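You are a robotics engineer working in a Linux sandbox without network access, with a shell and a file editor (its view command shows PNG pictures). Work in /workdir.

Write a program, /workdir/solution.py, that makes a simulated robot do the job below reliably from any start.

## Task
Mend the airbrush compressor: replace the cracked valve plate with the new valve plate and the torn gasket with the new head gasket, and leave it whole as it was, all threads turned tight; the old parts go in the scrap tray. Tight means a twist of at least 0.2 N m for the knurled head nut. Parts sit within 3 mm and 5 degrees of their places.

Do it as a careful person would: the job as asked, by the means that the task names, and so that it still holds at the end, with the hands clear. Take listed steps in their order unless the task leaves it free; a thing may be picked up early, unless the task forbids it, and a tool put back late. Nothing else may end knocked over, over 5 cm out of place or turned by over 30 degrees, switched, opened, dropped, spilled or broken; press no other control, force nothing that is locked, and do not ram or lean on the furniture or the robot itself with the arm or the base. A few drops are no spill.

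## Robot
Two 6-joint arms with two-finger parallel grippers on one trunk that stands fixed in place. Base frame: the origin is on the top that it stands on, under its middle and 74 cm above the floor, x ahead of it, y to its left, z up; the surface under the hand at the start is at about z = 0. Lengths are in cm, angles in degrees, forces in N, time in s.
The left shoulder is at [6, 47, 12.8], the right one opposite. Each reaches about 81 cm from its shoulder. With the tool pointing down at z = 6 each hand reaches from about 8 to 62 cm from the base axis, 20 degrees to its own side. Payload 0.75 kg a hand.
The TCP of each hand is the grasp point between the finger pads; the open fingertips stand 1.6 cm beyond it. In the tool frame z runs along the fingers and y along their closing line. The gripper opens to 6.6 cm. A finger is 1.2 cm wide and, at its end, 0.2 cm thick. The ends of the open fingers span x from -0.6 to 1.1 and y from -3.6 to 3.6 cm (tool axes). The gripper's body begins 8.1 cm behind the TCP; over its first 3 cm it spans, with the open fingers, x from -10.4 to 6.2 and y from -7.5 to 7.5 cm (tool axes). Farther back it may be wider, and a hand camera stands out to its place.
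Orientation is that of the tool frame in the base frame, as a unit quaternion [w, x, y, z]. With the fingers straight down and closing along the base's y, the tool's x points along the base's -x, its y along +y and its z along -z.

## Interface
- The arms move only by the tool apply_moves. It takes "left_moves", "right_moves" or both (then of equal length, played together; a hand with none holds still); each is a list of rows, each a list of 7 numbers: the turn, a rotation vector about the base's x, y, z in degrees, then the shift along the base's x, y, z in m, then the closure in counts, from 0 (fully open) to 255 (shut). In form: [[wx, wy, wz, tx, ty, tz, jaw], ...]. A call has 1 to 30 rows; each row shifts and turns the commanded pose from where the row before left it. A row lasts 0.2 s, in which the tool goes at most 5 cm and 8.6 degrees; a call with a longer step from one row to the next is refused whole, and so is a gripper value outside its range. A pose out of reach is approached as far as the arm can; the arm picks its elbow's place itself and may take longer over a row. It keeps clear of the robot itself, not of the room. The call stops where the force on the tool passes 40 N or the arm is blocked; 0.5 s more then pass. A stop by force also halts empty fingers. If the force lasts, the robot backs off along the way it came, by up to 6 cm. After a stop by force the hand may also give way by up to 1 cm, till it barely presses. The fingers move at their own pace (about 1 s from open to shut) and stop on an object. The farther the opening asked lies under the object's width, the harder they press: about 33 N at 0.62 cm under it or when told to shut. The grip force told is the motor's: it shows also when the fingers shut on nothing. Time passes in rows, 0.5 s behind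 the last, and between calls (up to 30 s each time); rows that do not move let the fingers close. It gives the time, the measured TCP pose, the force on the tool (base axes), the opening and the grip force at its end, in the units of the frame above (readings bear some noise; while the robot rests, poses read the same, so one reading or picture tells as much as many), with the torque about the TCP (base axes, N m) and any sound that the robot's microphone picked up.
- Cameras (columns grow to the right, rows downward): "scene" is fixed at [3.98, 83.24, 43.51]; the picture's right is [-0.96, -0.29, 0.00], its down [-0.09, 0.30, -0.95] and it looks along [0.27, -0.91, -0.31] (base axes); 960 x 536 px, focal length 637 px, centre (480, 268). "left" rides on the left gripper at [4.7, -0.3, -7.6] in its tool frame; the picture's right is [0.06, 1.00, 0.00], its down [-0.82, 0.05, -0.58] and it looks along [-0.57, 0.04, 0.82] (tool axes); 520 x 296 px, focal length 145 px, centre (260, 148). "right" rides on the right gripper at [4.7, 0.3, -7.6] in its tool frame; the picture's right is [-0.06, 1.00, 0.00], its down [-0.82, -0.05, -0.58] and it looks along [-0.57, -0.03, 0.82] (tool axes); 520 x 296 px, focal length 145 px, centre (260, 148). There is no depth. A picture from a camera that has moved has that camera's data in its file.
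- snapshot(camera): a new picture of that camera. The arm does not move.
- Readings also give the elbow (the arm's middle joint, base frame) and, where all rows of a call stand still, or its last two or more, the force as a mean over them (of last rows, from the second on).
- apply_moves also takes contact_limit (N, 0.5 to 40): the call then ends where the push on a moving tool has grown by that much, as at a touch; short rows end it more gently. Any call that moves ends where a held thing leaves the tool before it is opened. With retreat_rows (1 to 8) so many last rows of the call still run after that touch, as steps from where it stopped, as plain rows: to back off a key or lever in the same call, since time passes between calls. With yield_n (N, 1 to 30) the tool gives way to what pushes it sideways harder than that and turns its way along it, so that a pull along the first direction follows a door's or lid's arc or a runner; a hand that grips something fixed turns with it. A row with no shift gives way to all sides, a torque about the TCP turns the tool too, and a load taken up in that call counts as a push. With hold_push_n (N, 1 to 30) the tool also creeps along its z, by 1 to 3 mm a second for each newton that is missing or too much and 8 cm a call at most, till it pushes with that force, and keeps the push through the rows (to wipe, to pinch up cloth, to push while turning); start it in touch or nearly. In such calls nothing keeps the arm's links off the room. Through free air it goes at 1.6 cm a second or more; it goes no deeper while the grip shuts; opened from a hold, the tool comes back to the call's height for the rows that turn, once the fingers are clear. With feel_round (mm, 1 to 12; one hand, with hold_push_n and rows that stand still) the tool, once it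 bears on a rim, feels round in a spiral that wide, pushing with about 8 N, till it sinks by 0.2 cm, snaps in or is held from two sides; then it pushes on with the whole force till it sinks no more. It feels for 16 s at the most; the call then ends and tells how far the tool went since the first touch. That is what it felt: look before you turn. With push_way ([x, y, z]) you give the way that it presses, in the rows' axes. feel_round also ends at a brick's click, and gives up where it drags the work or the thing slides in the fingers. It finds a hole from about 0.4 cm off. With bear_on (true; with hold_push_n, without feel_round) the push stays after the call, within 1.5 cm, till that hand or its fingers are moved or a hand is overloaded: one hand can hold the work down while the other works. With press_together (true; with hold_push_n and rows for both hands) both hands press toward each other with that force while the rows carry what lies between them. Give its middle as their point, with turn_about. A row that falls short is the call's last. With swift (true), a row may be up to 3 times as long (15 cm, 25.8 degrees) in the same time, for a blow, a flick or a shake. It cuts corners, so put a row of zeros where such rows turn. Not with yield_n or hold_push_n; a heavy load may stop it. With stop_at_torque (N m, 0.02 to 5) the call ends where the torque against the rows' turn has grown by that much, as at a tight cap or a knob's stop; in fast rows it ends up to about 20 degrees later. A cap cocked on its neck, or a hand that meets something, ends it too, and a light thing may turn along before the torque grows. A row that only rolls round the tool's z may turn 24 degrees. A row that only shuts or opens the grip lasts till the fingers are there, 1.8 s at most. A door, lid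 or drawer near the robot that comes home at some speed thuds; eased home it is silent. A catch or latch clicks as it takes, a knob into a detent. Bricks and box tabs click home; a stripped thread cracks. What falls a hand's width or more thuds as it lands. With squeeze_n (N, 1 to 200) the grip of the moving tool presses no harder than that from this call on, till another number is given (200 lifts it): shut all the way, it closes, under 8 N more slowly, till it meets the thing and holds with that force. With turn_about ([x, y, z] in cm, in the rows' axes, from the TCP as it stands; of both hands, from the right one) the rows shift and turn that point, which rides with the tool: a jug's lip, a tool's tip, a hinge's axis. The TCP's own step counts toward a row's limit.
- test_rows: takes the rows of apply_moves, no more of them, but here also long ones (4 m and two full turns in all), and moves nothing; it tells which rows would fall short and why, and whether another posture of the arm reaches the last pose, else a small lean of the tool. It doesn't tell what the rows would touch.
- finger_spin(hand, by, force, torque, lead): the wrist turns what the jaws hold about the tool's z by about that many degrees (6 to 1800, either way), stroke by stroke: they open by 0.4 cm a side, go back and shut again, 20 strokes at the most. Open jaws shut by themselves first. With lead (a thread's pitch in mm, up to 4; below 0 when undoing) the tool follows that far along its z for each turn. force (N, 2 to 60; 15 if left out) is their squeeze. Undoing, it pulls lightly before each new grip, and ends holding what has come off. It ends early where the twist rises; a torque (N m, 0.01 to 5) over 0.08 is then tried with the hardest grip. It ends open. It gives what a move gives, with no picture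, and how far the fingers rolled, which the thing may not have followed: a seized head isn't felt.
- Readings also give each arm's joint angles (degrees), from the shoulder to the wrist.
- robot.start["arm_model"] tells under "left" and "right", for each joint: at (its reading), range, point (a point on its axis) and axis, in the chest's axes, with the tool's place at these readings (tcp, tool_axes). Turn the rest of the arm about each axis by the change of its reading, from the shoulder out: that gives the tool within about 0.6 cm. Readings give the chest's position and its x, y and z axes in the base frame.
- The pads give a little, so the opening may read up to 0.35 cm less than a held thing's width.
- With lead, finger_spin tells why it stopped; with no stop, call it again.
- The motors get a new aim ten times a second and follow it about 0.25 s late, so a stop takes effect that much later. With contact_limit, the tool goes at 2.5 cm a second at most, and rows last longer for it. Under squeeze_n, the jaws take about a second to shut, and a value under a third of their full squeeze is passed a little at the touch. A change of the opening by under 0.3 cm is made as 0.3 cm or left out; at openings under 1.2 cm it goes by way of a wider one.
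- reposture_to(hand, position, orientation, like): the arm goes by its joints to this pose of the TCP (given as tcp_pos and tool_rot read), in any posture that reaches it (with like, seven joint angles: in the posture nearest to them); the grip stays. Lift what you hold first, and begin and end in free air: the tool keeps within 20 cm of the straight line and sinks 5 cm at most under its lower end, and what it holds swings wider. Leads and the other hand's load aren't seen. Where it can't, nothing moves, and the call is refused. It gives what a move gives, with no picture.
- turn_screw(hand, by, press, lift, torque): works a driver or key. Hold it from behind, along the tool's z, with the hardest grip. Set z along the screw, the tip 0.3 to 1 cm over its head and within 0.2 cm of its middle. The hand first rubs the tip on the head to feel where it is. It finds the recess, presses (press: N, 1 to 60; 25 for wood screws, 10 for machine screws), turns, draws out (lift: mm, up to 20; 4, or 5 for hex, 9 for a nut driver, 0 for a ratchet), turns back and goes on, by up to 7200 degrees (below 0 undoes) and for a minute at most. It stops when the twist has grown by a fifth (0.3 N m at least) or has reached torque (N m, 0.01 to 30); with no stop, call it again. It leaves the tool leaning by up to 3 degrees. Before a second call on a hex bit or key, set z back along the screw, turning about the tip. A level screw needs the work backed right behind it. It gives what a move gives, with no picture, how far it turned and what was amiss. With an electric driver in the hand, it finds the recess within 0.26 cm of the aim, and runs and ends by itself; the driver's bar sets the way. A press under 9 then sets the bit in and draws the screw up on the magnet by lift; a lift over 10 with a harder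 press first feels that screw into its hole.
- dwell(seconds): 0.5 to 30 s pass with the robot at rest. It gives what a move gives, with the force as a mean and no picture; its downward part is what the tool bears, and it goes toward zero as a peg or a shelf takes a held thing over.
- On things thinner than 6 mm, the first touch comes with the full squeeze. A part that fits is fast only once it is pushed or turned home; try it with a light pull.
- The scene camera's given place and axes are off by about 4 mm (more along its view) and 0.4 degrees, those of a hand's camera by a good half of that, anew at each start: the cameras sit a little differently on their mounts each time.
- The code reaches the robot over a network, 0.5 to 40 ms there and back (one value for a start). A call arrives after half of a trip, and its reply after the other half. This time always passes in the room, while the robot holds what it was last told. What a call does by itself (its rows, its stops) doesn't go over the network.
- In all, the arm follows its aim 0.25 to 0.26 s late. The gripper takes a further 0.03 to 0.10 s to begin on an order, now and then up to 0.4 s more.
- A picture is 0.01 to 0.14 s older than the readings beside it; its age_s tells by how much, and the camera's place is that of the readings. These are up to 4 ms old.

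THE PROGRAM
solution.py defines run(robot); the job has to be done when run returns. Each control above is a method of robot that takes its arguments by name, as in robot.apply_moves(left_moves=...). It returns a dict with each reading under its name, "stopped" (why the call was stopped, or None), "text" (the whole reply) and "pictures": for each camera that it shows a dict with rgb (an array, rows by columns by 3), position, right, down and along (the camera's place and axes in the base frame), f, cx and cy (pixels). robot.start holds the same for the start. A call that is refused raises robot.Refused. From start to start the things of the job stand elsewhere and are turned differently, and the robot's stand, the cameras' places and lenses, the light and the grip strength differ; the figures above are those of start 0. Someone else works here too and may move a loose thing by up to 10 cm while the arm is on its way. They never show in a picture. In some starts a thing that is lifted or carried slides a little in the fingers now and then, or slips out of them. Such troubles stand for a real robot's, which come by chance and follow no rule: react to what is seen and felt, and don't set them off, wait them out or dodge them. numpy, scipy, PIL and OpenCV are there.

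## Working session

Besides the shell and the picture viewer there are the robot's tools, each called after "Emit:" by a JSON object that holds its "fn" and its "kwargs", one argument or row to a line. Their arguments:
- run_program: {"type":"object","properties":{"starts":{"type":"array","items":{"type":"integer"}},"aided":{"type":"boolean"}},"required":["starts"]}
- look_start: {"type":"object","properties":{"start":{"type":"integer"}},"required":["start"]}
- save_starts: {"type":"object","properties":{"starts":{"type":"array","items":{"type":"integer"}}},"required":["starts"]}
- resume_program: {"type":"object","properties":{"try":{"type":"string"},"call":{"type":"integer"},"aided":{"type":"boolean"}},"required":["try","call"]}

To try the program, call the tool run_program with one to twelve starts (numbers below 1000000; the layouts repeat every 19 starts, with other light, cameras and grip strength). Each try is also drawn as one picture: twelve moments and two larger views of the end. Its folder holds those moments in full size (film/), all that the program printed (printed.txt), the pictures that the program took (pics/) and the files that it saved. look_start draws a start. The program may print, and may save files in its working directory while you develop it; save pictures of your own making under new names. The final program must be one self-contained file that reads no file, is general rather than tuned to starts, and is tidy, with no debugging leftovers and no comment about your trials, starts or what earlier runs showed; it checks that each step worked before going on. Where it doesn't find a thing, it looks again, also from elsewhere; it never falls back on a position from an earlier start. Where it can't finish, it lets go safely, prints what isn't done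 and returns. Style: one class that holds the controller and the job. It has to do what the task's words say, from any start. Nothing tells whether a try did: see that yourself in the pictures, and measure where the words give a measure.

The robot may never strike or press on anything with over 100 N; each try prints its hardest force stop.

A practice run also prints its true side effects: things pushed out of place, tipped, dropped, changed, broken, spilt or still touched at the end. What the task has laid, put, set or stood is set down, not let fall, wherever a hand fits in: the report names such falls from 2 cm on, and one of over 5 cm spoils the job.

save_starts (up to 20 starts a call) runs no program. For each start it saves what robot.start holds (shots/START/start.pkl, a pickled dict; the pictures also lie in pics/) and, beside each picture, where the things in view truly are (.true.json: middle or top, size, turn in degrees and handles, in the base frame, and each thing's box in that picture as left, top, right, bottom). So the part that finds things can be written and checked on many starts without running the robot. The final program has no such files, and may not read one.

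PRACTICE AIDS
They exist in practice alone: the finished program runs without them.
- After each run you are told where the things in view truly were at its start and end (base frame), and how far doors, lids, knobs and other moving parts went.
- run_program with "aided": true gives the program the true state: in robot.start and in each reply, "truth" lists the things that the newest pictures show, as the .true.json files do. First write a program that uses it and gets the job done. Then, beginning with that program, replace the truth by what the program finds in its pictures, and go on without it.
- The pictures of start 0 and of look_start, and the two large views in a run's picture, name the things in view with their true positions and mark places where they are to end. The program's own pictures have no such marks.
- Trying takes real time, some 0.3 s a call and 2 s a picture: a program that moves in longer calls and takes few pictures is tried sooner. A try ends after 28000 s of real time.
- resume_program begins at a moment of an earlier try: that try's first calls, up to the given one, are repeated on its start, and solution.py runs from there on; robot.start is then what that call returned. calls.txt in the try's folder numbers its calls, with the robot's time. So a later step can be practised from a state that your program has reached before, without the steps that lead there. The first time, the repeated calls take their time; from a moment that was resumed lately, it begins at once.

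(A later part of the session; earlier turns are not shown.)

View /workdir/runs/030_start70/film.png

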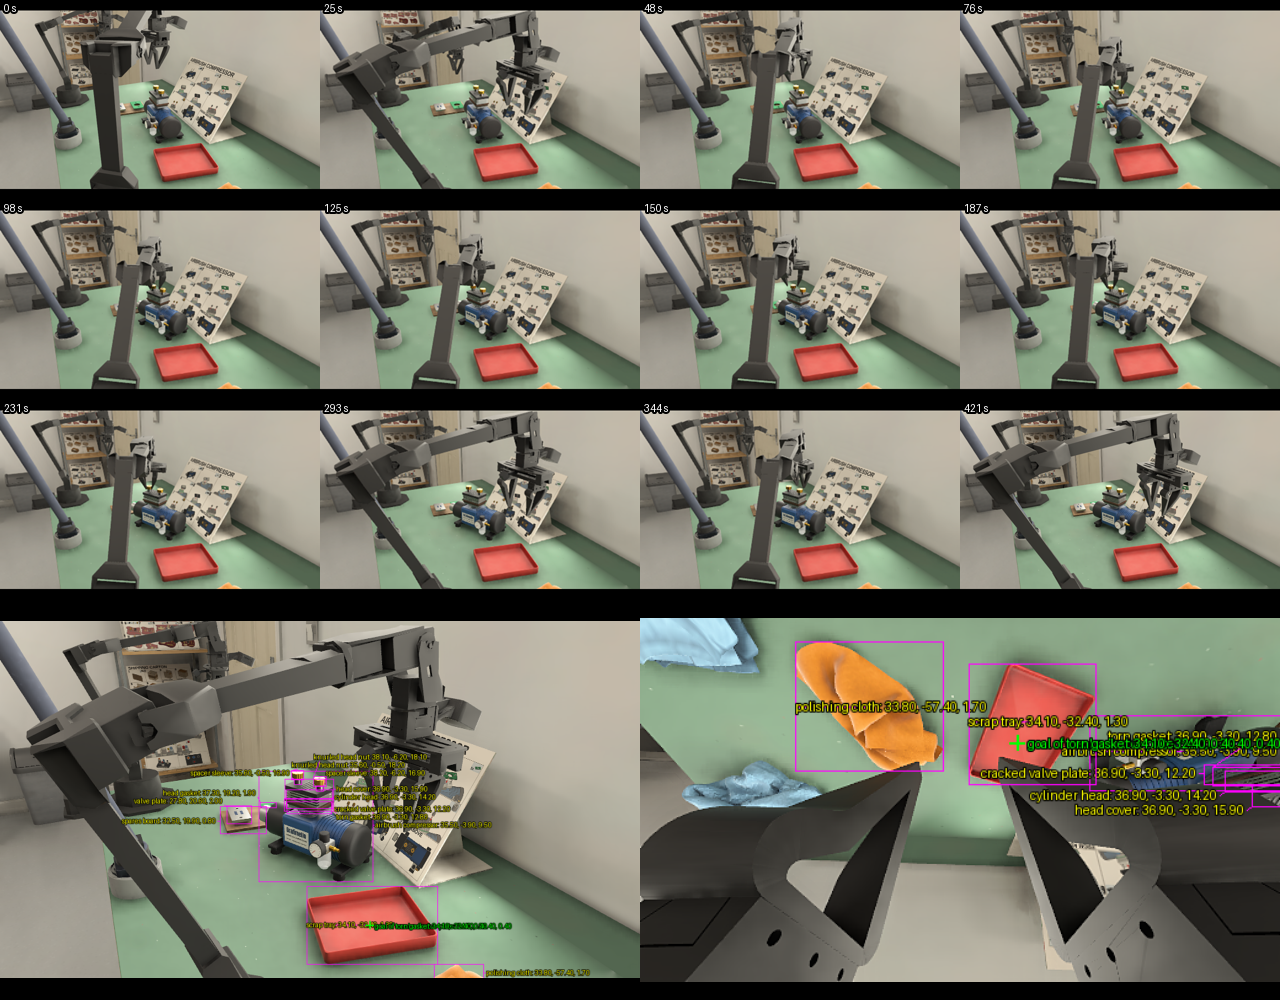

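```bash
cd /workdir/w; wc -l core.py; sed -n 1,420p core.py
```

```text
1518 core.py
"""Mends the airbrush compressor: fits the new valve plate and head gasket and scraps the old ones.

Everything is found in the hand cameras' pictures by fitting shape models to colour edges. Each
sight of the compressor also refines the arms' joint offsets and the cameras' mounts.
Lengths are in cm and angles in degrees; a pose is a 4 x 4 matrix. A part's frame lies in the
middle of its underside, the compressor's on the table under its head, with x along the studs' line.
"""
from collections import namedtuple

import cv2
import numpy as np
from numpy.linalg import inv, norm
from scipy.spatial.transform import Rotation

HANDS = ('left', 'right')
JOINTS = [0, 1, 3, 4, 5, 6]                 # the readings that belong to real joints
SHOULDER = {'left': np.array([6, 47, 12.8]), 'right': np.array([6, -47, 12.8])}
REACH, CLOSEST = 59.5, 17.8                 # how far from its shoulder a wrist can work
WRIST, FINGERTIP, OPEN = 20., 1.6, 6.6
DOWN = np.diag([-1., 1, -1, 1])             # the tool pointing down, its camera looking along x

STUD, STUD_TIP = 3.1, 19.                   # the studs' distance from the middle, and their height
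THREAD, PITCH = .6, .1                      # how far a nut is screwed down, and how far by each turn
TURNS, STROKE = 360 * THREAD / PITCH, 315   # a stroke of whole eighths keeps the fingers on the knurl's flats
MARGIN = 1.3                                # room round the hand where it lays a part down
TOUCH = 8.5                                 # N of upward force beyond all friction
TIGHT = .33                                 # N m that the nuts are given, beyond the wrist's friction

# For picking up: the steepest lean, the least room and how far off the middle; the gentlest limits first.
LIMITS = (16, .2, 0), (28, .2, 0), (40, -.3, 2.5), (40, -1.5, 2.5)

# Where a part's holes are tried, one after the other, relative to where the studs are seen.
PROBES = [(0, 0)] * 2 + [(radius * np.cos(angle), radius * np.sin(angle)) for radius, count in ((.15, 4), (.28, 8))
                         for angle in np.arange(count) * 2 * np.pi / count]

# seat: height on the compressor; along: place on the studs' line; spare: left below the fingertips
Part = namedtuple('Part', 'length width height colour seat along spare', defaults=(0, 0, 0))
PARTS = {
    'cracked plate': Part(8.8, 5., .8, 'soot', 11.8),
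    'valve plate': Part(8.8, 5., .8, 'metal', 11.8),
    'torn gasket': Part(9.4, 5.8, .5, 'rust', 12.6, 0, -.15),
    'head gasket': Part(9.4, 5.8, .5, 'green', 12.6, 0, -.15),
    'cylinder head': Part(8.8, 5.2, 2.2, 'metal', 13.1, 0, .5),
    'head cover': Part(9.2, 5.6, 1., 'dark', 15.3, 0, .1),
    'first sleeve': Part(1.6, 1.6, 1.2, 'grey', 16.3, -STUD, .2),
    'second sleeve': Part(1.6, 1.6, 1.2, 'grey', 16.3, STUD, .2),
    'first nut': Part(2.6, 2.6, 1.3, 'brass', 17.5, -STUD, .15),
    'second nut': Part(2.6, 2.6, 1.3, 'brass', 17.5, STUD, .15),
    'scrap tray': Part(19., 15., 2.5, 'red'),
}
SPARES = ('valve plate', 'head gasket')
SCRAP = ('torn gasket', 'cracked plate')
COVERS = ('head cover', 'cylinder head')
SLEEVES = ('first sleeve', 'second sleeve')
NUTS = ('first nut', 'second nut')
STRIPES = {'valve plate': (0, .65), 'head cover': (1.42, 0)}        # reeds or ribs per cm, by which a top is known

# log red/green and its spread, log blue/green and its spread, range of log brightness over the table's
COLOURS = {
    'table': (-.21, .06, -.15, .06, -.9, .35), 'dark': (0, .07, .01, .07, -3, -.45),
    'metal': (0, .06, 0, .06, -.6, .6), 'grey': (0, .06, 0, .06, -1.1, .6), 'light': (0, .06, 0, .06, -.2, .7),
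    'black': (0, .2, 0, .2, -4, -1.5), 'blue': (-.42, .2, .4, .16, -1.6, 0),
    'brass': (.22, .12, -1.1, .4, -1, .5), 'green': (-.75, .2, -.4, .1, -.5, .5),
    'rust': (.4, .1, -.22, .08, -1.3, -.3), 'soot': (.17, .08, -.17, .08, -1.2, -.25),
    'red': (.9, .25, -.05, .1, -1.5, 0),
}
# Shapes of unknown colour: a 'hole' has edges, a 'mirror' only backs those of others, a 'mask' hides them.
SHADES = [*COLOURS, 'hole', 'mirror', 'mask']
TABLE, MIRROR, MASK = (SHADES.index(shade) for shade in ('table', 'mirror', 'mask'))
KINDRED = ('dark', 'metal', 'grey', 'light', 'black', 'hole', 'mirror', 'mask'), ('rust', 'soot')    # easily confused
MATCH, SURE = .36, .7                       # share of a model's edges borne out: at least, and beyond doubt

CELL = .5
GRID = np.stack(np.meshgrid(np.arange(0, 47, CELL), np.arange(-46, 46, CELL), [0.]), -1)[:, :, 0]


def pose(place=(0, 0, 0), turn=(0, 0, 0)):
    """The pose with that place and rotation vector."""
    matrix = np.eye(4)
    matrix[:3, :3] = cv2.Rodrigues(np.radians(np.asarray(turn, float)))[0]
    matrix[:3, 3] = place
    return matrix


def flat(x, y, yaw=0, z=0):
    return pose((x, y, z), (0, 0, yaw))


def raised(matrix, by):
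    return pose((0, 0, by)) @ matrix


def turn_of(matrix):
    return Rotation.from_matrix(matrix[:3, :3]).as_rotvec(degrees=True)


def twist_of(matrix):
    return np.r_[matrix[:3, 3], turn_of(matrix)]


def bearing(vector):
    return np.degrees(np.arctan2(vector[1], vector[0]))


def tilt_of(matrix):
    return np.degrees(np.arccos(np.clip(matrix[2, 2], -1, 1)))


def wrap(angle, span=360):
    return (angle + span / 2) % span - span / 2


def moved(matrix, points):
    return np.asarray(points) @ matrix[:3, :3].T + matrix[:3, 3]


def lattice(xs, ys, zs):
    return np.array([[x, y, z] for x in xs for y in ys for z in zs], float)


def box(x0, x1, y0, y1, z0, z1, rounding=0):
    """The corners of a box."""
    corners = lattice((x0 + rounding, x1 - rounding), (y0 + rounding, y1 - rounding), (z0 + rounding, z1 - rounding))
    if not rounding:
        return corners
    ways = np.array([[i, j, 3 - i - j] for i in range(4) for j in range(4 - i)], float)
    ways *= rounding / norm(ways, axis=1, keepdims=True)
    return (corners[:, None] + lattice(*[(-1, 1)] * 3)[:, None] * ways).reshape(-1, 3)


def rod(axis, a, b, radius, low, high, low_rounding=0, high_rounding=0):
    """The corners of a cylinder along 'x', 'y' or 'z' whose other two coordinates are a and b."""
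    around = np.linspace(0, 2 * np.pi, 32, endpoint=False)
    rings = []
    for end, way, rounding in ((low, 1, low_rounding), (high, -1, high_rounding)):
        for angle in np.radians([0, 30, 60, 90] if rounding else [0]):
            r, level = radius - rounding * (1 - np.sin(angle)), end + way * rounding * (1 - np.cos(angle))
            rings.append(np.c_[a + r * np.cos(around), b + r * np.sin(around), np.full(32, level)])
    return np.vstack(rings)[:, {'x': [2, 0, 1], 'y': [0, 2, 1], 'z': [0, 1, 2]}[axis]]


# A shape is a convex body: (corners, shade, layer). Higher layers hide lower ones.
BODY = [
    (box(-7.43, -4.59, -6.04, 6.04, 1.4, 1.61), 'dark', 3),
    (box(10.68, 13.52, -6.04, 6.04, 1.4, 1.61), 'dark', 3),
    (rod('x', 0, 5.93, 2.06, -14.3, -11.23, .3, .3), 'metal', 9),
    (rod('x', 0, 5.93, 3.98, -10.28, -4.62, .55), 'dark', 9),
    (box(-4.57, 4.3, -4.17, 4.17, 1.78, 9.88, .61), 'blue', 9),
    (rod('x', 0, 5.93, 4.46, 4.4, 11.59), 'blue', 9),
    (rod('x', 0, 5.93, 4.59, 11.59, 14.23, 0, .66), 'dark', 9),
    (box(7.87, 10.63, -7.53, -4.77, 6.15, 8.41), 'metal', 9),
    (rod('z', 9.25, -6.15, 1.05, 8.41, 10.05), 'dark', 9),
    (rod('y', 9.25, 7.38, 1.66, -9.03, -7.57), 'dark', 9),
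    (rod('z', 0, 0, 2.6, 9.6, 11.4), 'mask', 11),
]
PALM = lattice(np.linspace(-10.4, 6.2, 7), np.linspace(-7.5, 7.5, 7), (-7.8,))      # the gripper body's underside


class Mender:
    """The controller and the job.

    A LookupError means that a thing is not where it was taken to be, and the step is begun anew;
    a RuntimeError ends the job.
    """

    def __init__(self, robot):
        self.robot = robot
        self.reading = robot.start
        self.links = {hand: self.arm_links(hand) for hand in HANDS}
        self.aim = {hand: self.read_pose(hand) for hand in HANDS}      # the commanded poses
        self.jaw = {hand: 0 for hand in HANDS}
        # For each arm six joint offsets and its camera's shift and turn; then the compressor's x, y and yaw.
        self.state = np.zeros(27)
        self.spread = np.diag(np.r_[([2.5] * 6 + [.3] * 6) * 2, 50, 50, 90] ** 2)
        self.located = False
        # What bears each thing (the table, the compressor, the tray or a hand), and the thing's pose in that frame.
        # A part that has fallen and does not lie flat on the table is 'astray'.
        self.things = {name: ('compressor', self.seat(name)) for name in SCRAP + COVERS + SLEEVES + NUTS}
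        self.lost = []                                                 # things whose place is in doubt
        self.snags = []                                                # tool poses on the way to which something was met
        self.clearance = 1.7                                           # kept under the travelling hand
        self.wound = {name: TURNS for name in NUTS}                    # degrees that each nut is screwed down
        self.free = np.zeros(GRID.shape[:2], bool)                     # where the table was last seen bare

    # ---------------------------------------------------------------- where things are

    @staticmethod
    def is_round(name):
        return name in SLEEVES + NUTS

    @staticmethod
    def seat(name):
        return pose((PARTS[name].along, 0, PARTS[name].seat))

    def frame(self, bearer):
        if bearer in HANDS:
            return self.tool(bearer)
        return np.eye(4) if bearer in ('table', 'astray') else self.where(bearer)

    def where(self, name):
        if name == 'compressor':
            return flat(*self.state[24:])
        bearer, place = self.things[name]
        return self.frame(bearer) @ place

    @staticmethod
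    def middle(name, place):
        return moved(place, (0, 0, PARTS[name].height / 2))

    @staticmethod
    def turned(name, place, turn):
        """A part's pose after a turn about its middle, in its own axes."""
        half = PARTS[name].height / 2
        return place @ pose((0, 0, half), turn) @ pose((0, 0, -half))

    def corners(self, name):
        x, y = np.array(PARTS[name][:2]) / 2
        return moved(self.where(name), box(-x, x, -y, y, 0, PARTS[name].height))

    def on_its_side(self, name):
        return self.is_round(name) and self.things[name][0] == 'astray' and abs(tilt_of(self.where(name)) - 90) < 45

    def upside_down(self, name):
        bearer, place = self.things[name]
        return tilt_of(DOWN @ place if bearer in HANDS else place) > 120

    def note(self, name, bearer, place):
        self.things[name] = (bearer, inv(self.frame(bearer)) @ place)

    def borne_by(self, bearer):
        return [name for name in self.things if self.things[name][0] == bearer]

    def missed(self, name, how):
        """Notes that a thing has to be looked for, and returns the error to raise."""
        if name not in self.lost:
            self.lost.append(name)
        return LookupError(f'the {name} {how}')

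    # ---------------------------------------------------------------- the arms' geometry

    def arm_links(self, hand):
        model, chest = self.reading['arm_model'][hand], np.array(self.reading['chest position'])
        axes = np.array(model['axis'], float)[JOINTS]
        tool = pose(np.array(model['tcp']) + chest, turn_of(np.array(model['tool_axes']).T))
        return (np.array(model['at'])[JOINTS], np.array(model['point'])[JOINTS] + chest,
                axes / norm(axes, axis=1, keepdims=True), tool)

    def forward(self, hand, joints):
        """The tool's pose at these joint angles, and how it shifts and turns by a degree of each joint."""
        zero, points, axes, tool = self.links[hand]
        chain, pivots, ways = np.eye(4), [], []
        for angle, point, axis in zip(joints - zero, points, axes):
            pivots.append(moved(chain, point))
            ways.append(chain[:3, :3] @ axis)
            chain = chain @ pose(point, axis * angle) @ pose(-point)
        chain = chain @ tool
        return chain, np.c_[np.radians(np.cross(ways, chain[:3, 3] - pivots)), ways].T

    def inverse(self, hand, goal, joints):
        """The joint angles for a tool pose, from angles nearby."""
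        for _ in range(4):
            now, slopes = self.forward(hand, joints)
            miss = np.r_[goal[:3, 3] - now[:3, 3], turn_of(goal @ inv(now))]
            joints = joints + np.clip(np.linalg.solve(slopes.T @ slopes + 1e-4 * np.eye(6), slopes.T @ miss), -20, 20)
        return joints

    def displacement(self, hand, joints, by):
        """How the hand is displaced when its joints stand by that much off these angles."""
        return self.forward(hand, joints + by)[0] @ inv(self.forward(hand, joints)[0])

    @staticmethod
    def share(hand):
        """The entries of the state that hold an arm's errors."""
        return np.arange(12) + 12 * HANDS.index(hand)

    def joints(self, hand):
        return np.array(self.reading[hand + '_joint angles'], float)[JOINTS]

    def read_pose(self, hand):
        w, x, y, z = self.reading[hand + '_tool_rot']
        return pose(self.reading[hand + '_tcp_pos'], Rotation.from_quat([x, y, z, w]).as_rotvec(degrees=True))

    def tool(self, hand):
        """Where the tool truly is."""
        return self.displacement(hand, self.joints(hand), self.state[self.share(hand)[:6]]) @ self.read_pose(hand)

    def camera(self, picture, state=None):
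        """Where the camera truly was."""
        errors = (self.state if state is None else state)[self.share(picture['hand'])]
        return (self.displacement(picture['hand'], picture['joints'], errors[:6]) @ picture['pose']
                @ pose(errors[6:9], errors[9:]))

    def learn(self, picture, seen, weights):
        """Refines the state by a sight of the compressor (a Kalman filter). False if the sight cannot be right."""
        noise = 2 * inv(weights + 1e-4 * np.eye(6)) + np.diag([.015] * 3 + [.06] * 3) ** 2
        used = np.r_[self.share(picture['hand']), 24:27]

        def miss(state):
            return twist_of(inv(seen) @ inv(self.camera(picture, state)) @ flat(*state[24:]))

        for shifted in ((.01, .01, .03), (5, 5, 15)):
            spread, state = self.spread.copy(), self.state
            spread[used, used] += np.r_[[.07] * 6, [0] * 6, shifted] ** 2
            for _ in range(4):
                base, slopes = miss(state), np.zeros((6, 27))
                for index in used:
                    slopes[:, index] = (miss(state + .01 * np.eye(27)[index]) - base) / .01
                surprise = -base - slopes @ (self.state - state)
                trust = inv(slopes @ spread @ slopes.T + noise)
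                gain = spread @ slopes.T @ trust
                state = self.state + gain @ surprise
            if surprise @ trust @ surprise < 45:
                spread -= gain @ slopes @ spread
                self.state, self.spread = state, (spread + spread.T) / 2
                return True
        return False

    # ---------------------------------------------------------------- shape models

    def part_shapes(self, name):
        part = PARTS[name]
        x, y, z = part.length / 2, part.width / 2, part.height
        if name == 'scrap tray':
            return [(box(-x, x, -y, y, 0, z), part.colour, .1)]
        if self.on_its_side(name):
            return [(rod('z', 0, 0, y - .06, 0, z), part.colour, part.width)]
        face = 0 if self.upside_down(name) else z
        if name in NUTS:
            shapes = [(rod('z', 0, 0, 1.27, 0, z, .1, .1), part.colour, z)]
        elif name in SLEEVES:
            top = 'light' if name in self.borne_by('compressor') else part.colour     # against the dark cover
            shapes = [(rod('z', 0, 0, .812, 0, z), 'mirror', z), (rod('z', 0, 0, .812, z, z), top, z + .01)]
        else:
            marks = [(rod('z', along, 0, .38, face, face), 'hole') for along in (-STUD, STUD)]
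            if name.endswith('gasket'):
                marks.append((rod('z', 0, 0, 1.66, face, face), 'hole'))
            if name.endswith('plate') and face:
                marks += [(box(-1.2, 1.2, side - .33, side + .33, z, z), 'blue' if name in SPARES else 'dark')
                          for side in (-.77, .77)]
            return [(box(-x, x, -y, y, 0, z), part.colour, z)] + [(*mark, z + .01) for mark in marks]
        if name not in self.borne_by('compressor'):
            shapes.append((rod('z', 0, 0, .32, face, face), 'black', z + .02))
        return shapes

    def compressor_shapes(self, without=None):
        fitted = self.borne_by('compressor')
        top = {name: self.things[name][1][2, 3] + PARTS[name].height for name in fitted}
        uppermost = max((name for name in fitted if not self.is_round(name)), key=top.get, default=None)
        shapes = BODY + [(box(-4.12, 4.12, -2.21, 2.21, 11.4, 11.8), 'mask' if fitted else 'metal', 11.8)]
        if not fitted:
            shapes.append((rod('z', 0, 0, 1.64, 11.8, 11.8), 'soot', 11.81))
        for name in fitted:
            if name != without:
                place, bare = self.things[name][1], self.is_round(name) or name == uppermost
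                shapes += [(moved(place, corners), shade if bare else 'mask', layer + place[2, 3])
                           for corners, shade, layer in self.part_shapes(name)]
        for along in (-STUD, STUD):
            foot = max([11.8] + [top[name] for name in fitted if PARTS[name].along in (0, along)])
            if foot < 17.2:
                shapes.append((rod('z', along, 0, .22, foot, 17.2), 'mask', 17.2))
            if foot < STUD_TIP - .1:
                shapes.append((rod('z', along, 0, .29, max(foot, 17.2), STUD_TIP, 0, .1), 'metal', STUD_TIP))
        return shapes

    @staticmethod
    def finger_shapes(opening):
        finger = np.array([[-.7, 0, 1.7], [1.2, 0, 1.7], [-.7, .4, 1.7], [1.2, .4, 1.7], [-1.3, -.1, -5],
                           [2, -.1, -5], [-1.3, 4, -4], [2.2, 4, -3.2], [2.2, 9, -4.6]]) + [0, opening / 2, 0]
        return [(corners, 'mask', 99) for corners in (finger, finger * [1, -1, 1], box(-6, 2, -9, 9, -7, -5.5))]

    def scenery(self, picture, without=None):
        """All that is known to be there but the one thing, as shapes in the camera's frame."""
        groups = [(self.where(name), self.part_shapes(name)) for name in self.things
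                  if name != without and self.things[name][0] != 'compressor']
        if self.located and without != 'compressor':
            groups.append((self.where('compressor'), self.compressor_shapes(without)))
        camera = self.camera(picture)
        groups.append((camera @ inv(self.mount(picture)), self.finger_shapes(picture['opening'])))
        return [(moved(inv(camera) @ place, corners), shade, layer + place[2, 3])
                for place, shapes in groups for corners, shade, layer in shapes]

    def mount(self, picture):
        """The camera's pose in the tool's frame."""
        errors = self.state[self.share(picture['hand'])]
        return picture['mount'] @ pose(errors[6:9], errors[9:])

    # ---------------------------------------------------------------- pictures

    def look(self, hand):
        """Takes a picture with a hand's camera."""
        picture = self.develop(hand, self.robot.snapshot(camera=hand)['pictures'][hand])
        if self.located:
            self.chart(picture)
        return picture

    def develop(self, hand, shot):
        """Rates each pixel for each shade, with the table's colour as the white balance."""
        logs = np.log(cv2.GaussianBlur(shot['rgb'].astype('f4'), (0, 0), .6) + 8)
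        tints = np.stack([logs[..., 0] - logs[..., 1], logs[..., 2] - logs[..., 1], logs[..., 1]], -1)
        table = tints[((tints > [-.4, -.33, 4.4]) & (tints < [-.1, -.03, 6])).all(-1)]
        if len(table) > 2000:
            tints += [-.21, -.15, 0] - np.median(table, 0)
        else:
            tints -= [0, 0, 5.17]
        red, blue, light = np.moveaxis(tints, -1, 0)
        likeness = []
        for mid_red, red_spread, mid_blue, blue_spread, darkest, lightest in COLOURS.values():
            distance = (((red - mid_red) / red_spread) ** 2 + ((blue - mid_blue) / blue_spread) ** 2
                        + ((light - np.clip(light, darkest, lightest)) / .15) ** 2)
            likeness.append(1 / (1 + (distance / 5) ** 2))
        likeness += [np.zeros_like(light)] * (len(SHADES) - len(COLOURS))
        place = pose(shot['position'], turn_of(np.stack([shot['right'], shot['down'], shot['along']], 1)))
        return dict(hand=hand, joints=self.joints(hand), pose=place, mount=inv(self.read_pose(hand)) @ place,
                    opening=self.reading[hand + '_grip_width'], rgb=shot['rgb'].astype('f4'),
                    likeness=np.stack(likeness, -1), focal=shot['f'], centre=np.array([shot['cx'], shot['cy']]) - .5)

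    @staticmethod
    def project(picture, points):
        return points[..., :2] / np.maximum(points[..., 2:], .3) * picture['focal'] + picture['centre']
```

```bash
cd /workdir/w; sed -n 420,780p core.py
```

```text
    @staticmethod
    def sample(image, pixels, blend=cv2.INTER_LINEAR):
        pixels = pixels.astype('f4')
        return cv2.remap(image, pixels[..., 0], pixels[..., 1], blend)

    def paint(self, picture, shapes):
        """Which shape shows at each half pixel (-1 for none), each shape's outline, and its rank from the back."""
        canvas = np.full(2 * np.array(picture['rgb'].shape[:2]), -1, np.int32)
        order = sorted(range(len(shapes)), key=lambda k: (shapes[k][2], -norm(shapes[k][0].mean(0))))
        outlines = {}
        for k in order:
            corners = shapes[k][0]
            if corners[:, 2].max() > .5:
                pixels = self.project(picture, corners)
                hull = cv2.convexHull(pixels.astype('f4'), returnPoints=False)[:, 0]
                cv2.fillConvexPoly(canvas, np.round(pixels[hull] * 32 + 8).astype('i4'), k, shift=4)
                outlines[k] = corners[hull], pixels[hull]
        return canvas, outlines, np.r_[np.argsort(order), -1]

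    def hidden(self, picture, shapes, border):
        """The pixels that these shapes hide, with a border."""
        covered = (self.paint(picture, shapes)[0][::2, ::2] >= 0).astype('u1')
        return cv2.dilate(covered, np.ones((2 * border + 1,) * 2, 'u1'))

    def edges(self, picture, model, seen, others):
        """Samples along the model's visible edges: points, pixels, outward normals, inner and outer shade."""
        shapes = [(moved(seen, corners), shade, layer) for corners, shade, layer in model] + others
        shades = np.array([SHADES.index(shape[1]) for shape in shapes] + [TABLE])
        canvas, outlines, rank = self.paint(picture, shapes)
        samples = [np.zeros((0, 8))]
        for k, (corners, pixels) in outlines.items():
            sides = np.roll(pixels, -1, 0) - pixels
            lengths = norm(sides, axis=1)
            ends = np.r_[0, np.cumsum(lengths)]
            if k >= len(model) or shades[k] >= MIRROR or corners[:, 2].min() < .5 or ends[-1] < 15:
                continue
            count = max(12, int(ends[-1] / 3))
            along = (np.arange(count) + .5) * ends[-1] / count
            side = np.searchsorted(ends, along) - 1
            part = ((along - ends[side]) / lengths[side])[:, None]
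            first, second = corners[side], np.roll(corners, -1, 0)[side]
            deep = part * first[:, 2:] / (part * first[:, 2:] + (1 - part) * second[:, 2:])
            samples.append(np.c_[first + deep * (second - first), pixels[side] + part * sides[side],
                                 sides[side, ::-1] * [1, -1] / lengths[side, None], np.full(count, k)])
        samples = np.vstack(samples)
        samples = samples[((samples[:, 3:5] > 3) & (samples[:, 3:5] < np.array(canvas.shape[::-1]) / 2 - 4)).all(1)]
        points, pixels, normals, owner = samples[:, :3], samples[:, 3:5], samples[:, 5:7], samples[:, 7].astype(int)
        inner, outer = (canvas[tuple(np.round((pixels + step * normals) * 2 + .5).astype(int).T[::-1])]
                        for step in (-1, 1.5))
        shown = ((inner == owner) & (rank[outer] < rank[owner])
                 & (shades[outer] != shades[owner]) & (shades[outer] != MASK))
        return moved(inv(seen), points[shown]), pixels[shown], normals[shown], shades[owner[shown]], shades[outer[shown]]

    @staticmethod
    def agreement(picture, pixels, normals, inner, outer, gap=2.):
        """How well the colours on both sides of edges are those expected, from 0 to 1."""
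        likeness = picture['likeness']
        last = np.array(likeness.shape[1::-1]) - 1
        within, beyond = (np.moveaxis(np.clip(np.round(pixels + step * normals).astype(int), 0, last), -1, 0)[::-1]
                          for step in (-gap, gap))
        return (.6 * np.maximum(likeness[(*within, inner)] - likeness[(*beyond, inner)], 0)
                + .4 * np.maximum(likeness[(*beyond, outer)] - likeness[(*within, outer)], 0))

    def slide(self, picture, model, seen, others, span):
        """Shifts a model across the picture to where it agrees best. Returns the agreement and the new pose."""
        _, pixels, normals, inner, outer = self.edges(picture, model, seen, others)
        if len(pixels) < 10:
            return 0, seen
        shifts = lattice(range(-span, span + 1, 2), range(-span, span + 1, 2), [0])[:, :2]
        scores = self.agreement(picture, pixels + shifts[:, None], normals, inner, outer, 2.5).mean(1)
        old, new = (np.r_[pixels.mean(0) + shift - picture['centre'], picture['focal']]
                    for shift in (0, shifts[scores.argmax()]))
        return scores.max(), pose(turn=np.degrees(np.cross(old, new) / norm(old) / norm(new))) @ seen

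    def trace(self, picture, pixels, normals, inner, outer, span):
        """The best real edge across each expected one, and its weight."""
        steps = np.arange(-span - 1.5, span + 1.51, .25)
        line = pixels[:, None] + steps[:, None] * normals[:, None]
        aside = .8 * normals[:, None, ::-1] * [1, -1]
        colours = sum(self.sample(picture['rgb'], line + k * aside, cv2.INTER_CUBIC) for k in (-1, 0, 1)) / 3
        contrast, steps, line = norm(colours[:, 8:] - colours[:, :-8], axis=2), steps[4:-4], line[:, 4:-4]
        peak = np.zeros_like(contrast)
        peak[:, 1:-1] = (contrast[:, 1:-1] >= contrast[:, 2:]) & (contrast[:, 1:-1] > contrast[:, :-2])
        merit = peak * np.minimum(contrast / 40, 1) * (
            self.agreement(picture, line, normals[:, None], inner[:, None], outer[:, None]) + .1)
        best, rows = (merit * np.exp(-.5 * (steps / span) ** 2)).argmax(1), np.arange(len(pixels))
        weight = np.minimum(1.6 * merit[rows, best], 1) * (contrast[rows, best] > 12)
        light = np.maximum(colours, 0) ** 2.2           # the lens blurs light, so edges lie where that changes most
        contrast = norm(light[:, 8:] - light[:, :-8], axis=2)
        best = np.clip((contrast * (abs(np.arange(len(steps)) - best[:, None]) <= 1)).argmax(1), 1, len(steps) - 2)
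        before, at, after = (contrast[rows, best + k] for k in (-1, 0, 1))
        offset = steps[best] + .25 * np.clip(.5 * (before - after) / np.minimum(before - 2 * at + after, -1e-6), -1, 1)
        return pixels + offset[:, None] * normals, weight

    def fit(self, picture, model, seen, others, expected, prior):
        """Fits a model to the picture's edges. Returns the match, its pose in the camera and that pose's weights."""
        scale = picture['focal'] / norm(seen[:3, 3])
        for span in (np.clip(.7 * scale, 6, 10), 5, 3, 2, 1.5, 1.5):
            points, pixels, normals, inner, outer = self.edges(picture, model, seen, others)
            if len(points) < 10:
                return 0, seen, None
            found, merit = self.trace(picture, pixels, normals, inner, outer, span)
            for _ in range(3):
                now = moved(seen, points)
                miss = ((self.project(picture, now) - found) * normals).sum(1)
                slopes = np.c_[normals, -(normals * now[:, :2]).sum(1) / now[:, 2]] * picture['focal'] / now[:, 2:]
                slopes = slopes @ seen[:3, :3]
                slopes = np.c_[slopes, np.radians(np.cross(points, slopes))]
                weight = merit / (1 + (miss / max(.3 * span, .06 * scale)) ** 2)
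                weights = slopes.T @ (slopes * weight[:, None])
                step = -np.linalg.solve(weights + prior,
                                        slopes.T @ (weight * miss) + prior @ twist_of(inv(expected) @ seen))
                seen = seen @ pose(step[:3], step[3:])
        return weight.sum() / (len(weight) + 4), seen, weights

    def leeway(self, name):
        """How far a thing's shift and turn may be off what is expected, along its own axes."""
        if name == 'compressor':
            return 2, 2, 2, 3, 3, 8
        if name == 'scrap tray':
            return 3, 3, .2, .2, .2, 10
        bearer = self.things[name][0]
        if not self.is_round(name):
            return (1, .15, .5, 1, 6, 1.5) if bearer in HANDS else (2, 2, 1, 1.5, 1.5, 10)
        # A picture tells little of the height of so small a part.
        if self.on_its_side(name):
            return .1, 2, 2, 10, .2, .2
        return (.5, .15, .01, .2, .2, .2) if bearer in HANDS else (2, 2, .01 if bearer == 'compressor' else .1, .2, .2, .2)

    def best_fit(self, picture, name, guesses, span):
        """The best fit of a thing near any of these poses."""
        if not guesses:
            return 0, None, None
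        camera, others = self.camera(picture), self.scenery(picture, name)
        if name == 'compressor':
            model = self.compressor_shapes()
        else:
            model = [(corners, shade, layer + guesses[0][2, 3]) for corners, shade, layer in self.part_shapes(name)]
        guesses, prior = [inv(camera) @ guess for guess in guesses], np.diag(1 / np.square(self.leeway(name)))
        best = self.fit(picture, model, guesses[0], others, guesses[0], prior)
        enough = (MATCH + 2 * SURE) / 3 if name == 'compressor' else SURE       # its rounded edges show less well
        for scales in ((1,), (.88, 1.1))[:1 if name == 'scrap tray' else 2]:
            if best[0] < enough:
                starts = [(*self.slide(picture, model, pose(guess[:3, 3] * (scale - 1)) @ guess, others, span), guess)
                          for guess in guesses for scale in scales]
                for _, start, guess in sorted(starts, key=lambda start: -start[0])[:3]:
                    best = max(best, self.fit(picture, model, start, others, guess, prior), key=lambda fit: fit[0])
        return best

    def sight(self, picture, name, span=10):
        """Fits a thing near where it is expected, and notes its pose if it is there. Returns the match, or 0."""
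        guesses = [self.where(name)]
        if name in self.borne_by(picture['hand']):      # it may have slid along the fingers
            guesses += [guesses[0] @ flat(share * PARTS[name].length, 0) for share in (-.22, -.11, .11, .22)]
        match, seen, weights = self.best_fit(picture, name, guesses, span)
        return match * (match > MATCH and self.accept(picture, name, seen, weights))

    def accept(self, picture, name, seen, weights):
        place = self.camera(picture) @ seen
        if name == 'scrap tray':
            place = flat(*place[:2, 3], bearing(place[:, 0]))
        if name != 'compressor':
            self.note(name, self.things[name][0], place)
            return True
        if not self.located:
            self.state[24:] = *place[:2, 3], bearing(place[:, 0])
        self.state[26] = bearing(place[:, 0]) + wrap(self.state[26] - bearing(place[:, 0]))
        learnt = self.learn(picture, seen, weights)
        self.located |= learnt
        return learnt

    def unexplained(self, picture, name, level):
        """The pixels where a thing at that level could show: all but what stands higher or is of its colour."""
        colour = PARTS[name].colour if name in PARTS else None
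        kin = next((group for group in KINDRED if colour in group), (colour,))
        shapes = [shape for shape in self.scenery(picture, name) if shape[1] in kin or shape[2] > level + 2.9]
        return (1 - self.hidden(picture, shapes, 1)).astype('f4')

    def candidates(self, picture, name, marks, near, radius, level=0):
        """Level poses at which the picture shows these marks (shade, height, x, length, width), each with a score."""
        camera, shown = self.camera(picture), self.unexplained(picture, name, level)
        cell = max(.2, marks[0][4] / 12)
        steps = np.arange(-radius, radius, cell)
        plane = np.stack(np.meshgrid(near[0] + steps, near[1] + steps, [level]), -1)[:, :, 0]
        yaws = np.arange(0, 360 if len(marks) > 1 else 180, 180 if self.is_round(name) else 10)
        scores = np.zeros((len(yaws), len(steps), len(steps)), 'f4')
        for shade, height, x, length, width in marks:
            pixels = self.project(picture, moved(inv(camera), plane + [0, 0, height]))
            visible = self.sample(shown, pixels)
            chart = self.sample(picture['likeness'][..., SHADES.index(shade)].astype('f4'), pixels) * visible
            half = int((abs(x) + np.hypot(length, width) / 2) / cell) + 5
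            offsets = np.stack(np.meshgrid(*[np.arange(-half, half + 1) * cell] * 2), -1)
            for score, yaw in zip(scores, yaws):
                beyond = (abs(offsets @ flat(0, 0, yaw)[:2, :2] - [x, 0]) - [length / 2, width / 2]).max(-1)
                within, ring = beyond < -cell / 2, (beyond > cell) & (beyond < 4 * cell)
                for image, kernel in ((1.25 * chart - .25 * visible, within), (-chart, ring)):
                    score += cv2.filter2D(image, -1, kernel / kernel.sum() / len(marks), borderType=cv2.BORDER_CONSTANT)
        score = scores.max(0) * (norm(plane[..., :2] - camera[:2, 3], axis=-1) < 1.6 * (camera[2, 3] - level))
        peaks = np.argwhere((score > .12) & (score == cv2.dilate(score, np.ones((13, 13), 'u1'))))
        peaks = sorted(map(tuple, peaks), key=lambda peak: -score[peak])[:4]
        return [(score[peak], flat(*plane[peak][:2], yaws[scores[(..., *peak)].argmax()], level)) for peak in peaks]

    def search(self, pictures, name, near=(28, 0), radius=48, least=MATCH):
        """Looks for a thing anywhere on the table within that distance of a point, and notes its best match."""
        before = self.things.get(name)
        if name == 'compressor':
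            marks = [('blue', 8, 8, 7, 8.5), ('dark', 8, -7.5, 5.5, 7.5), ('metal', 7, -12.8, 3, 4)]
            marks += [(PARTS[part].colour, PARTS[part].seat + PARTS[part].height, PARTS[part].along, *PARTS[part][:2])
                      for part in self.borne_by(name) if part in NUTS]
        else:
            marks = [(PARTS[name].colour, PARTS[name].height, 0, *PARTS[name][:2])]
            yaw = bearing(self.where(name if before else 'compressor')[:, 0])
            self.things[name] = ('table', self.where(name) if before else np.eye(4))
        fits = []
        for picture in pictures:
            found = self.candidates(picture, name, marks, near, radius)
            if name == 'compressor':
                guesses = [guess @ flat(0, 0, turn) for _, guess in found for turn in (-16, -8, 0, 8, 16)]
            else:       # of a thing's two look-alike turns the lesser is taken
                guesses = [flat(*guess[:2, 3], yaw + wrap(bearing(guess[:, 0]) - yaw, 180)) for _, guess in found]
            match, seen, weights = self.best_fit(picture, name, guesses, 14 if name == 'compressor' else 4)
            if match > least:
                fits.append((match * found[0][0], picture, name, seen, weights))
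        if fits:
            return self.accept(*max(fits, key=lambda fit: fit[0])[1:])
        self.things.pop(name, None)
        if before:
            self.things[name] = before
        return False

    def suspects(self, picture, name):
        """Where a fallen part might lie, on the table or on the compressor, each place with a score."""
        part, camera = PARTS[name], self.camera(picture)
        areas = [(camera[:2, 3], 40, 0)] + [(self.state[24:26], radius, level) for radius, level in ((14, 10), (7, 17))]
        found = [candidate for area in areas if area[2] < camera[2, 3] - 9
                 for candidate in self.candidates(picture, name, [(part.colour, part.height, 0, *part[:2])], *area)]
        return [(score, place) for score, place in found if 0 < place[0, 3] < 50 and norm(place[:2, 3]) > 8]

    def triangulate(self, pictures, name, place):
        """Fits a part to several pictures in turn, its height and tilt free. Returns the match and its pose."""
        self.things[name] = ('astray', place)
        shapes, spread, matches = self.part_shapes(name), np.diag([2., 2, 2, 12, 12, 12]) ** 2, []
        for picture in pictures * 2:
            camera, others = self.camera(picture), self.scenery(picture, name)
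            model = [(corners, shade, layer + self.middle(name, place)[2]) for corners, shade, layer in shapes]
            expected = inv(camera) @ place
            start = self.slide(picture, model, expected, others, 8 if len(matches) < len(pictures) else 2)[1]
            match, seen, weights = self.fit(picture, model, start, others, expected, inv(spread))
            matches.append(match)
            if match > .2:
                place, spread = camera @ seen, inv(inv(spread) + weights) + np.diag([.1] * 3 + [1] * 3) ** 2
        return np.mean(sorted(matches[len(pictures):])[-2:]), place

    def attitude(self, pictures, name, guess):
        """How a fallen part lies near a level pose: the best match of all ways, and that pose."""
        if self.is_round(name):
            starts = [self.turned(name, guess @ flat(0, 0, yaw, .3), (0, 90, 0)) for yaw in (0, 45, 90, 135)]
        else:
            turns = (20, 0, 0), (-20, 0, 0), (0, 15, 0), (0, -15, 0)
            starts = [self.turned(name, raised(guess, 1), turn) for turn in turns]
        return max((self.triangulate(pictures, name, start) for start in [guess] + starts), key=lambda fit: fit[0])

    def identify(self, pictures, name, guess):
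        """Notes how a fallen part lies near a level pose. False if the pictures do not show it there."""
        part, before, last = PARTS[name], self.things[name], self.where(name)
        match, place = self.attitude(pictures, name, guess)
        middle = self.middle(name, place)
        self.things[name] = before
        if match < self.proof(name) or any(norm(middle - self.corners(other).mean(0)) < 1.3 for other in self.things
                                           if other != name and PARTS[other].colour == part.colour):
            return False
        if self.is_round(name):
            lying = abs(tilt_of(place) - 90) < 45
            rest = part.width / 2 if lying else part.height / 2
            z = (middle[2] if middle[2] > rest + .5 else rest) - part.height / 2
            place = self.turned(name, flat(*middle[:2], bearing(place[:, 2]), z), (0, 90 * lying, 0))
            overturned = name in NUTS and place[:3, 2] @ last[:3, 2] < 0        # its two faces look alike
        else:
            place = place @ flat(0, 0, 180 * (place[:3, 0] @ last[:3, 0] < 0))
            overturned = name in STRIPES and np.median([self.stripes(picture, name, place) for picture in pictures]) < .015
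        place = self.turned(name, place, (180 * overturned, 0, 0))
        if self.is_seated(name, place):
            self.note(name, 'compressor', self.destination(name, 'fit'))
        else:
            self.note(name, 'table' if tilt_of(place) < 4 and place[2, 3] < .5 else 'astray', place)
        return True

    def stripes(self, picture, name, place):
        """The contrast with which a part's reeds or ribs show on its upper face."""
        face = np.stack(np.meshgrid(*[np.linspace(-1.5, 1.5, 31)] * 2, [PARTS[name].height]), -1)[:, :, 0]
        pixels = self.project(picture, moved(inv(self.camera(picture)) @ place, face))
        light, weights = np.log(self.sample(picture['rgb'][..., 0], pixels) + 8), np.outer(*[np.hanning(31)] * 2)
        light -= np.average(light, weights=weights)
        return abs(np.average(light * np.exp(2j * np.pi * face[..., :2] @ STRIPES[name]), weights=weights))

    def proof(self, name):
        """The match that tells a part from its look-alikes."""
        return MATCH if self.is_round(name) else .45

    def chart(self, picture):
        """Notes where the picture shows bare table and where not."""
        camera = self.camera(picture)
        pixels = self.project(picture, moved(inv(camera), GRID))
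        shown = self.sample(1 - self.hidden(picture, self.scenery(picture), 5), pixels, cv2.INTER_NEAREST) > 0
        shown &= norm(GRID[..., :2] - camera[:2, 3], axis=-1) < 1.3 * camera[2, 3]
        bare = self.sample(cv2.medianBlur(picture['likeness'][..., TABLE].astype('f4'), 5), pixels) > .3
        self.free[shown] = bare[shown]

    # ---------------------------------------------------------------- moving

    def play(self, hand, poses, stride=8.4, **options):
        """Leads the commanded pose through these poses. Returns why the arm stopped, if it did."""
        aim, rows, aims = self.aim[hand], [], []
        for goal in poses:
            shift, turn = goal[:3, 3] - aim[:3, 3], turn_of(goal @ inv(aim))
            count = int(max(norm(shift) / 4.8, norm(turn) / stride)) + 1
            shift, turn = np.round(shift / count, 2), np.round(turn / count, 2)
            for _ in range(count):
                aim = pose(aim[:3, 3] + shift, turn) @ pose(-aim[:3, 3]) @ aim
                aims.append(aim)
                rows.append([*turn.tolist(), *(shift / 100).tolist(), self.jaw[hand]])
        stopped = None
        while rows and not stopped:
            self.reading = self.robot.apply_moves(**{hand + '_moves': rows[:30]}, **options)
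            stopped = self.reading['stopped']
            self.aim[hand] = self.command_for(hand, self.tool(hand), self.joints(hand)) if stopped else aims[:30][-1]
            rows, aims = rows[30:], aims[30:]
            for name in self.borne_by(hand):
                if not self.grips(hand, name):
                    self.note(name, 'table', self.where(name))
                    raise self.missed(name, 'has slipped out of the fingers')
        return stopped

    def grips(self, hand, name):
        return abs(self.reading[hand + '_grip_width'] - PARTS[name].width + .1) < .45

    def set_opening(self, hand, width):
        self.jaw[hand] = int(round(255 * np.clip(1 - width / OPEN, 0, 1)))

    def open_to(self, hand, width):
        self.set_opening(hand, width)
        self.play(hand, [self.aim[hand]])

    def shut(self, hand, name, squeeze=200):
        self.set_opening(hand, 0)
        self.play(hand, [self.aim[hand]], squeeze_n=squeeze)
        if not self.grips(hand, name):
            self.play(hand, [self.aim[hand]] * 3)
        if not self.grips(hand, name):
            raise self.missed(name, 'is not between the fingers')

    @staticmethod
    def arm_line(hand, tool):
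        """From the shoulder to the wrist."""
        return tool[:3, 3] - WRIST * tool[:3, 2] - SHOULDER[hand]

    def bend(self, hand, tool):
        """How far the wrist bends the hand down off the forearm's line."""
        line = self.arm_line(hand, tool)
        span = norm(line[:2])
```

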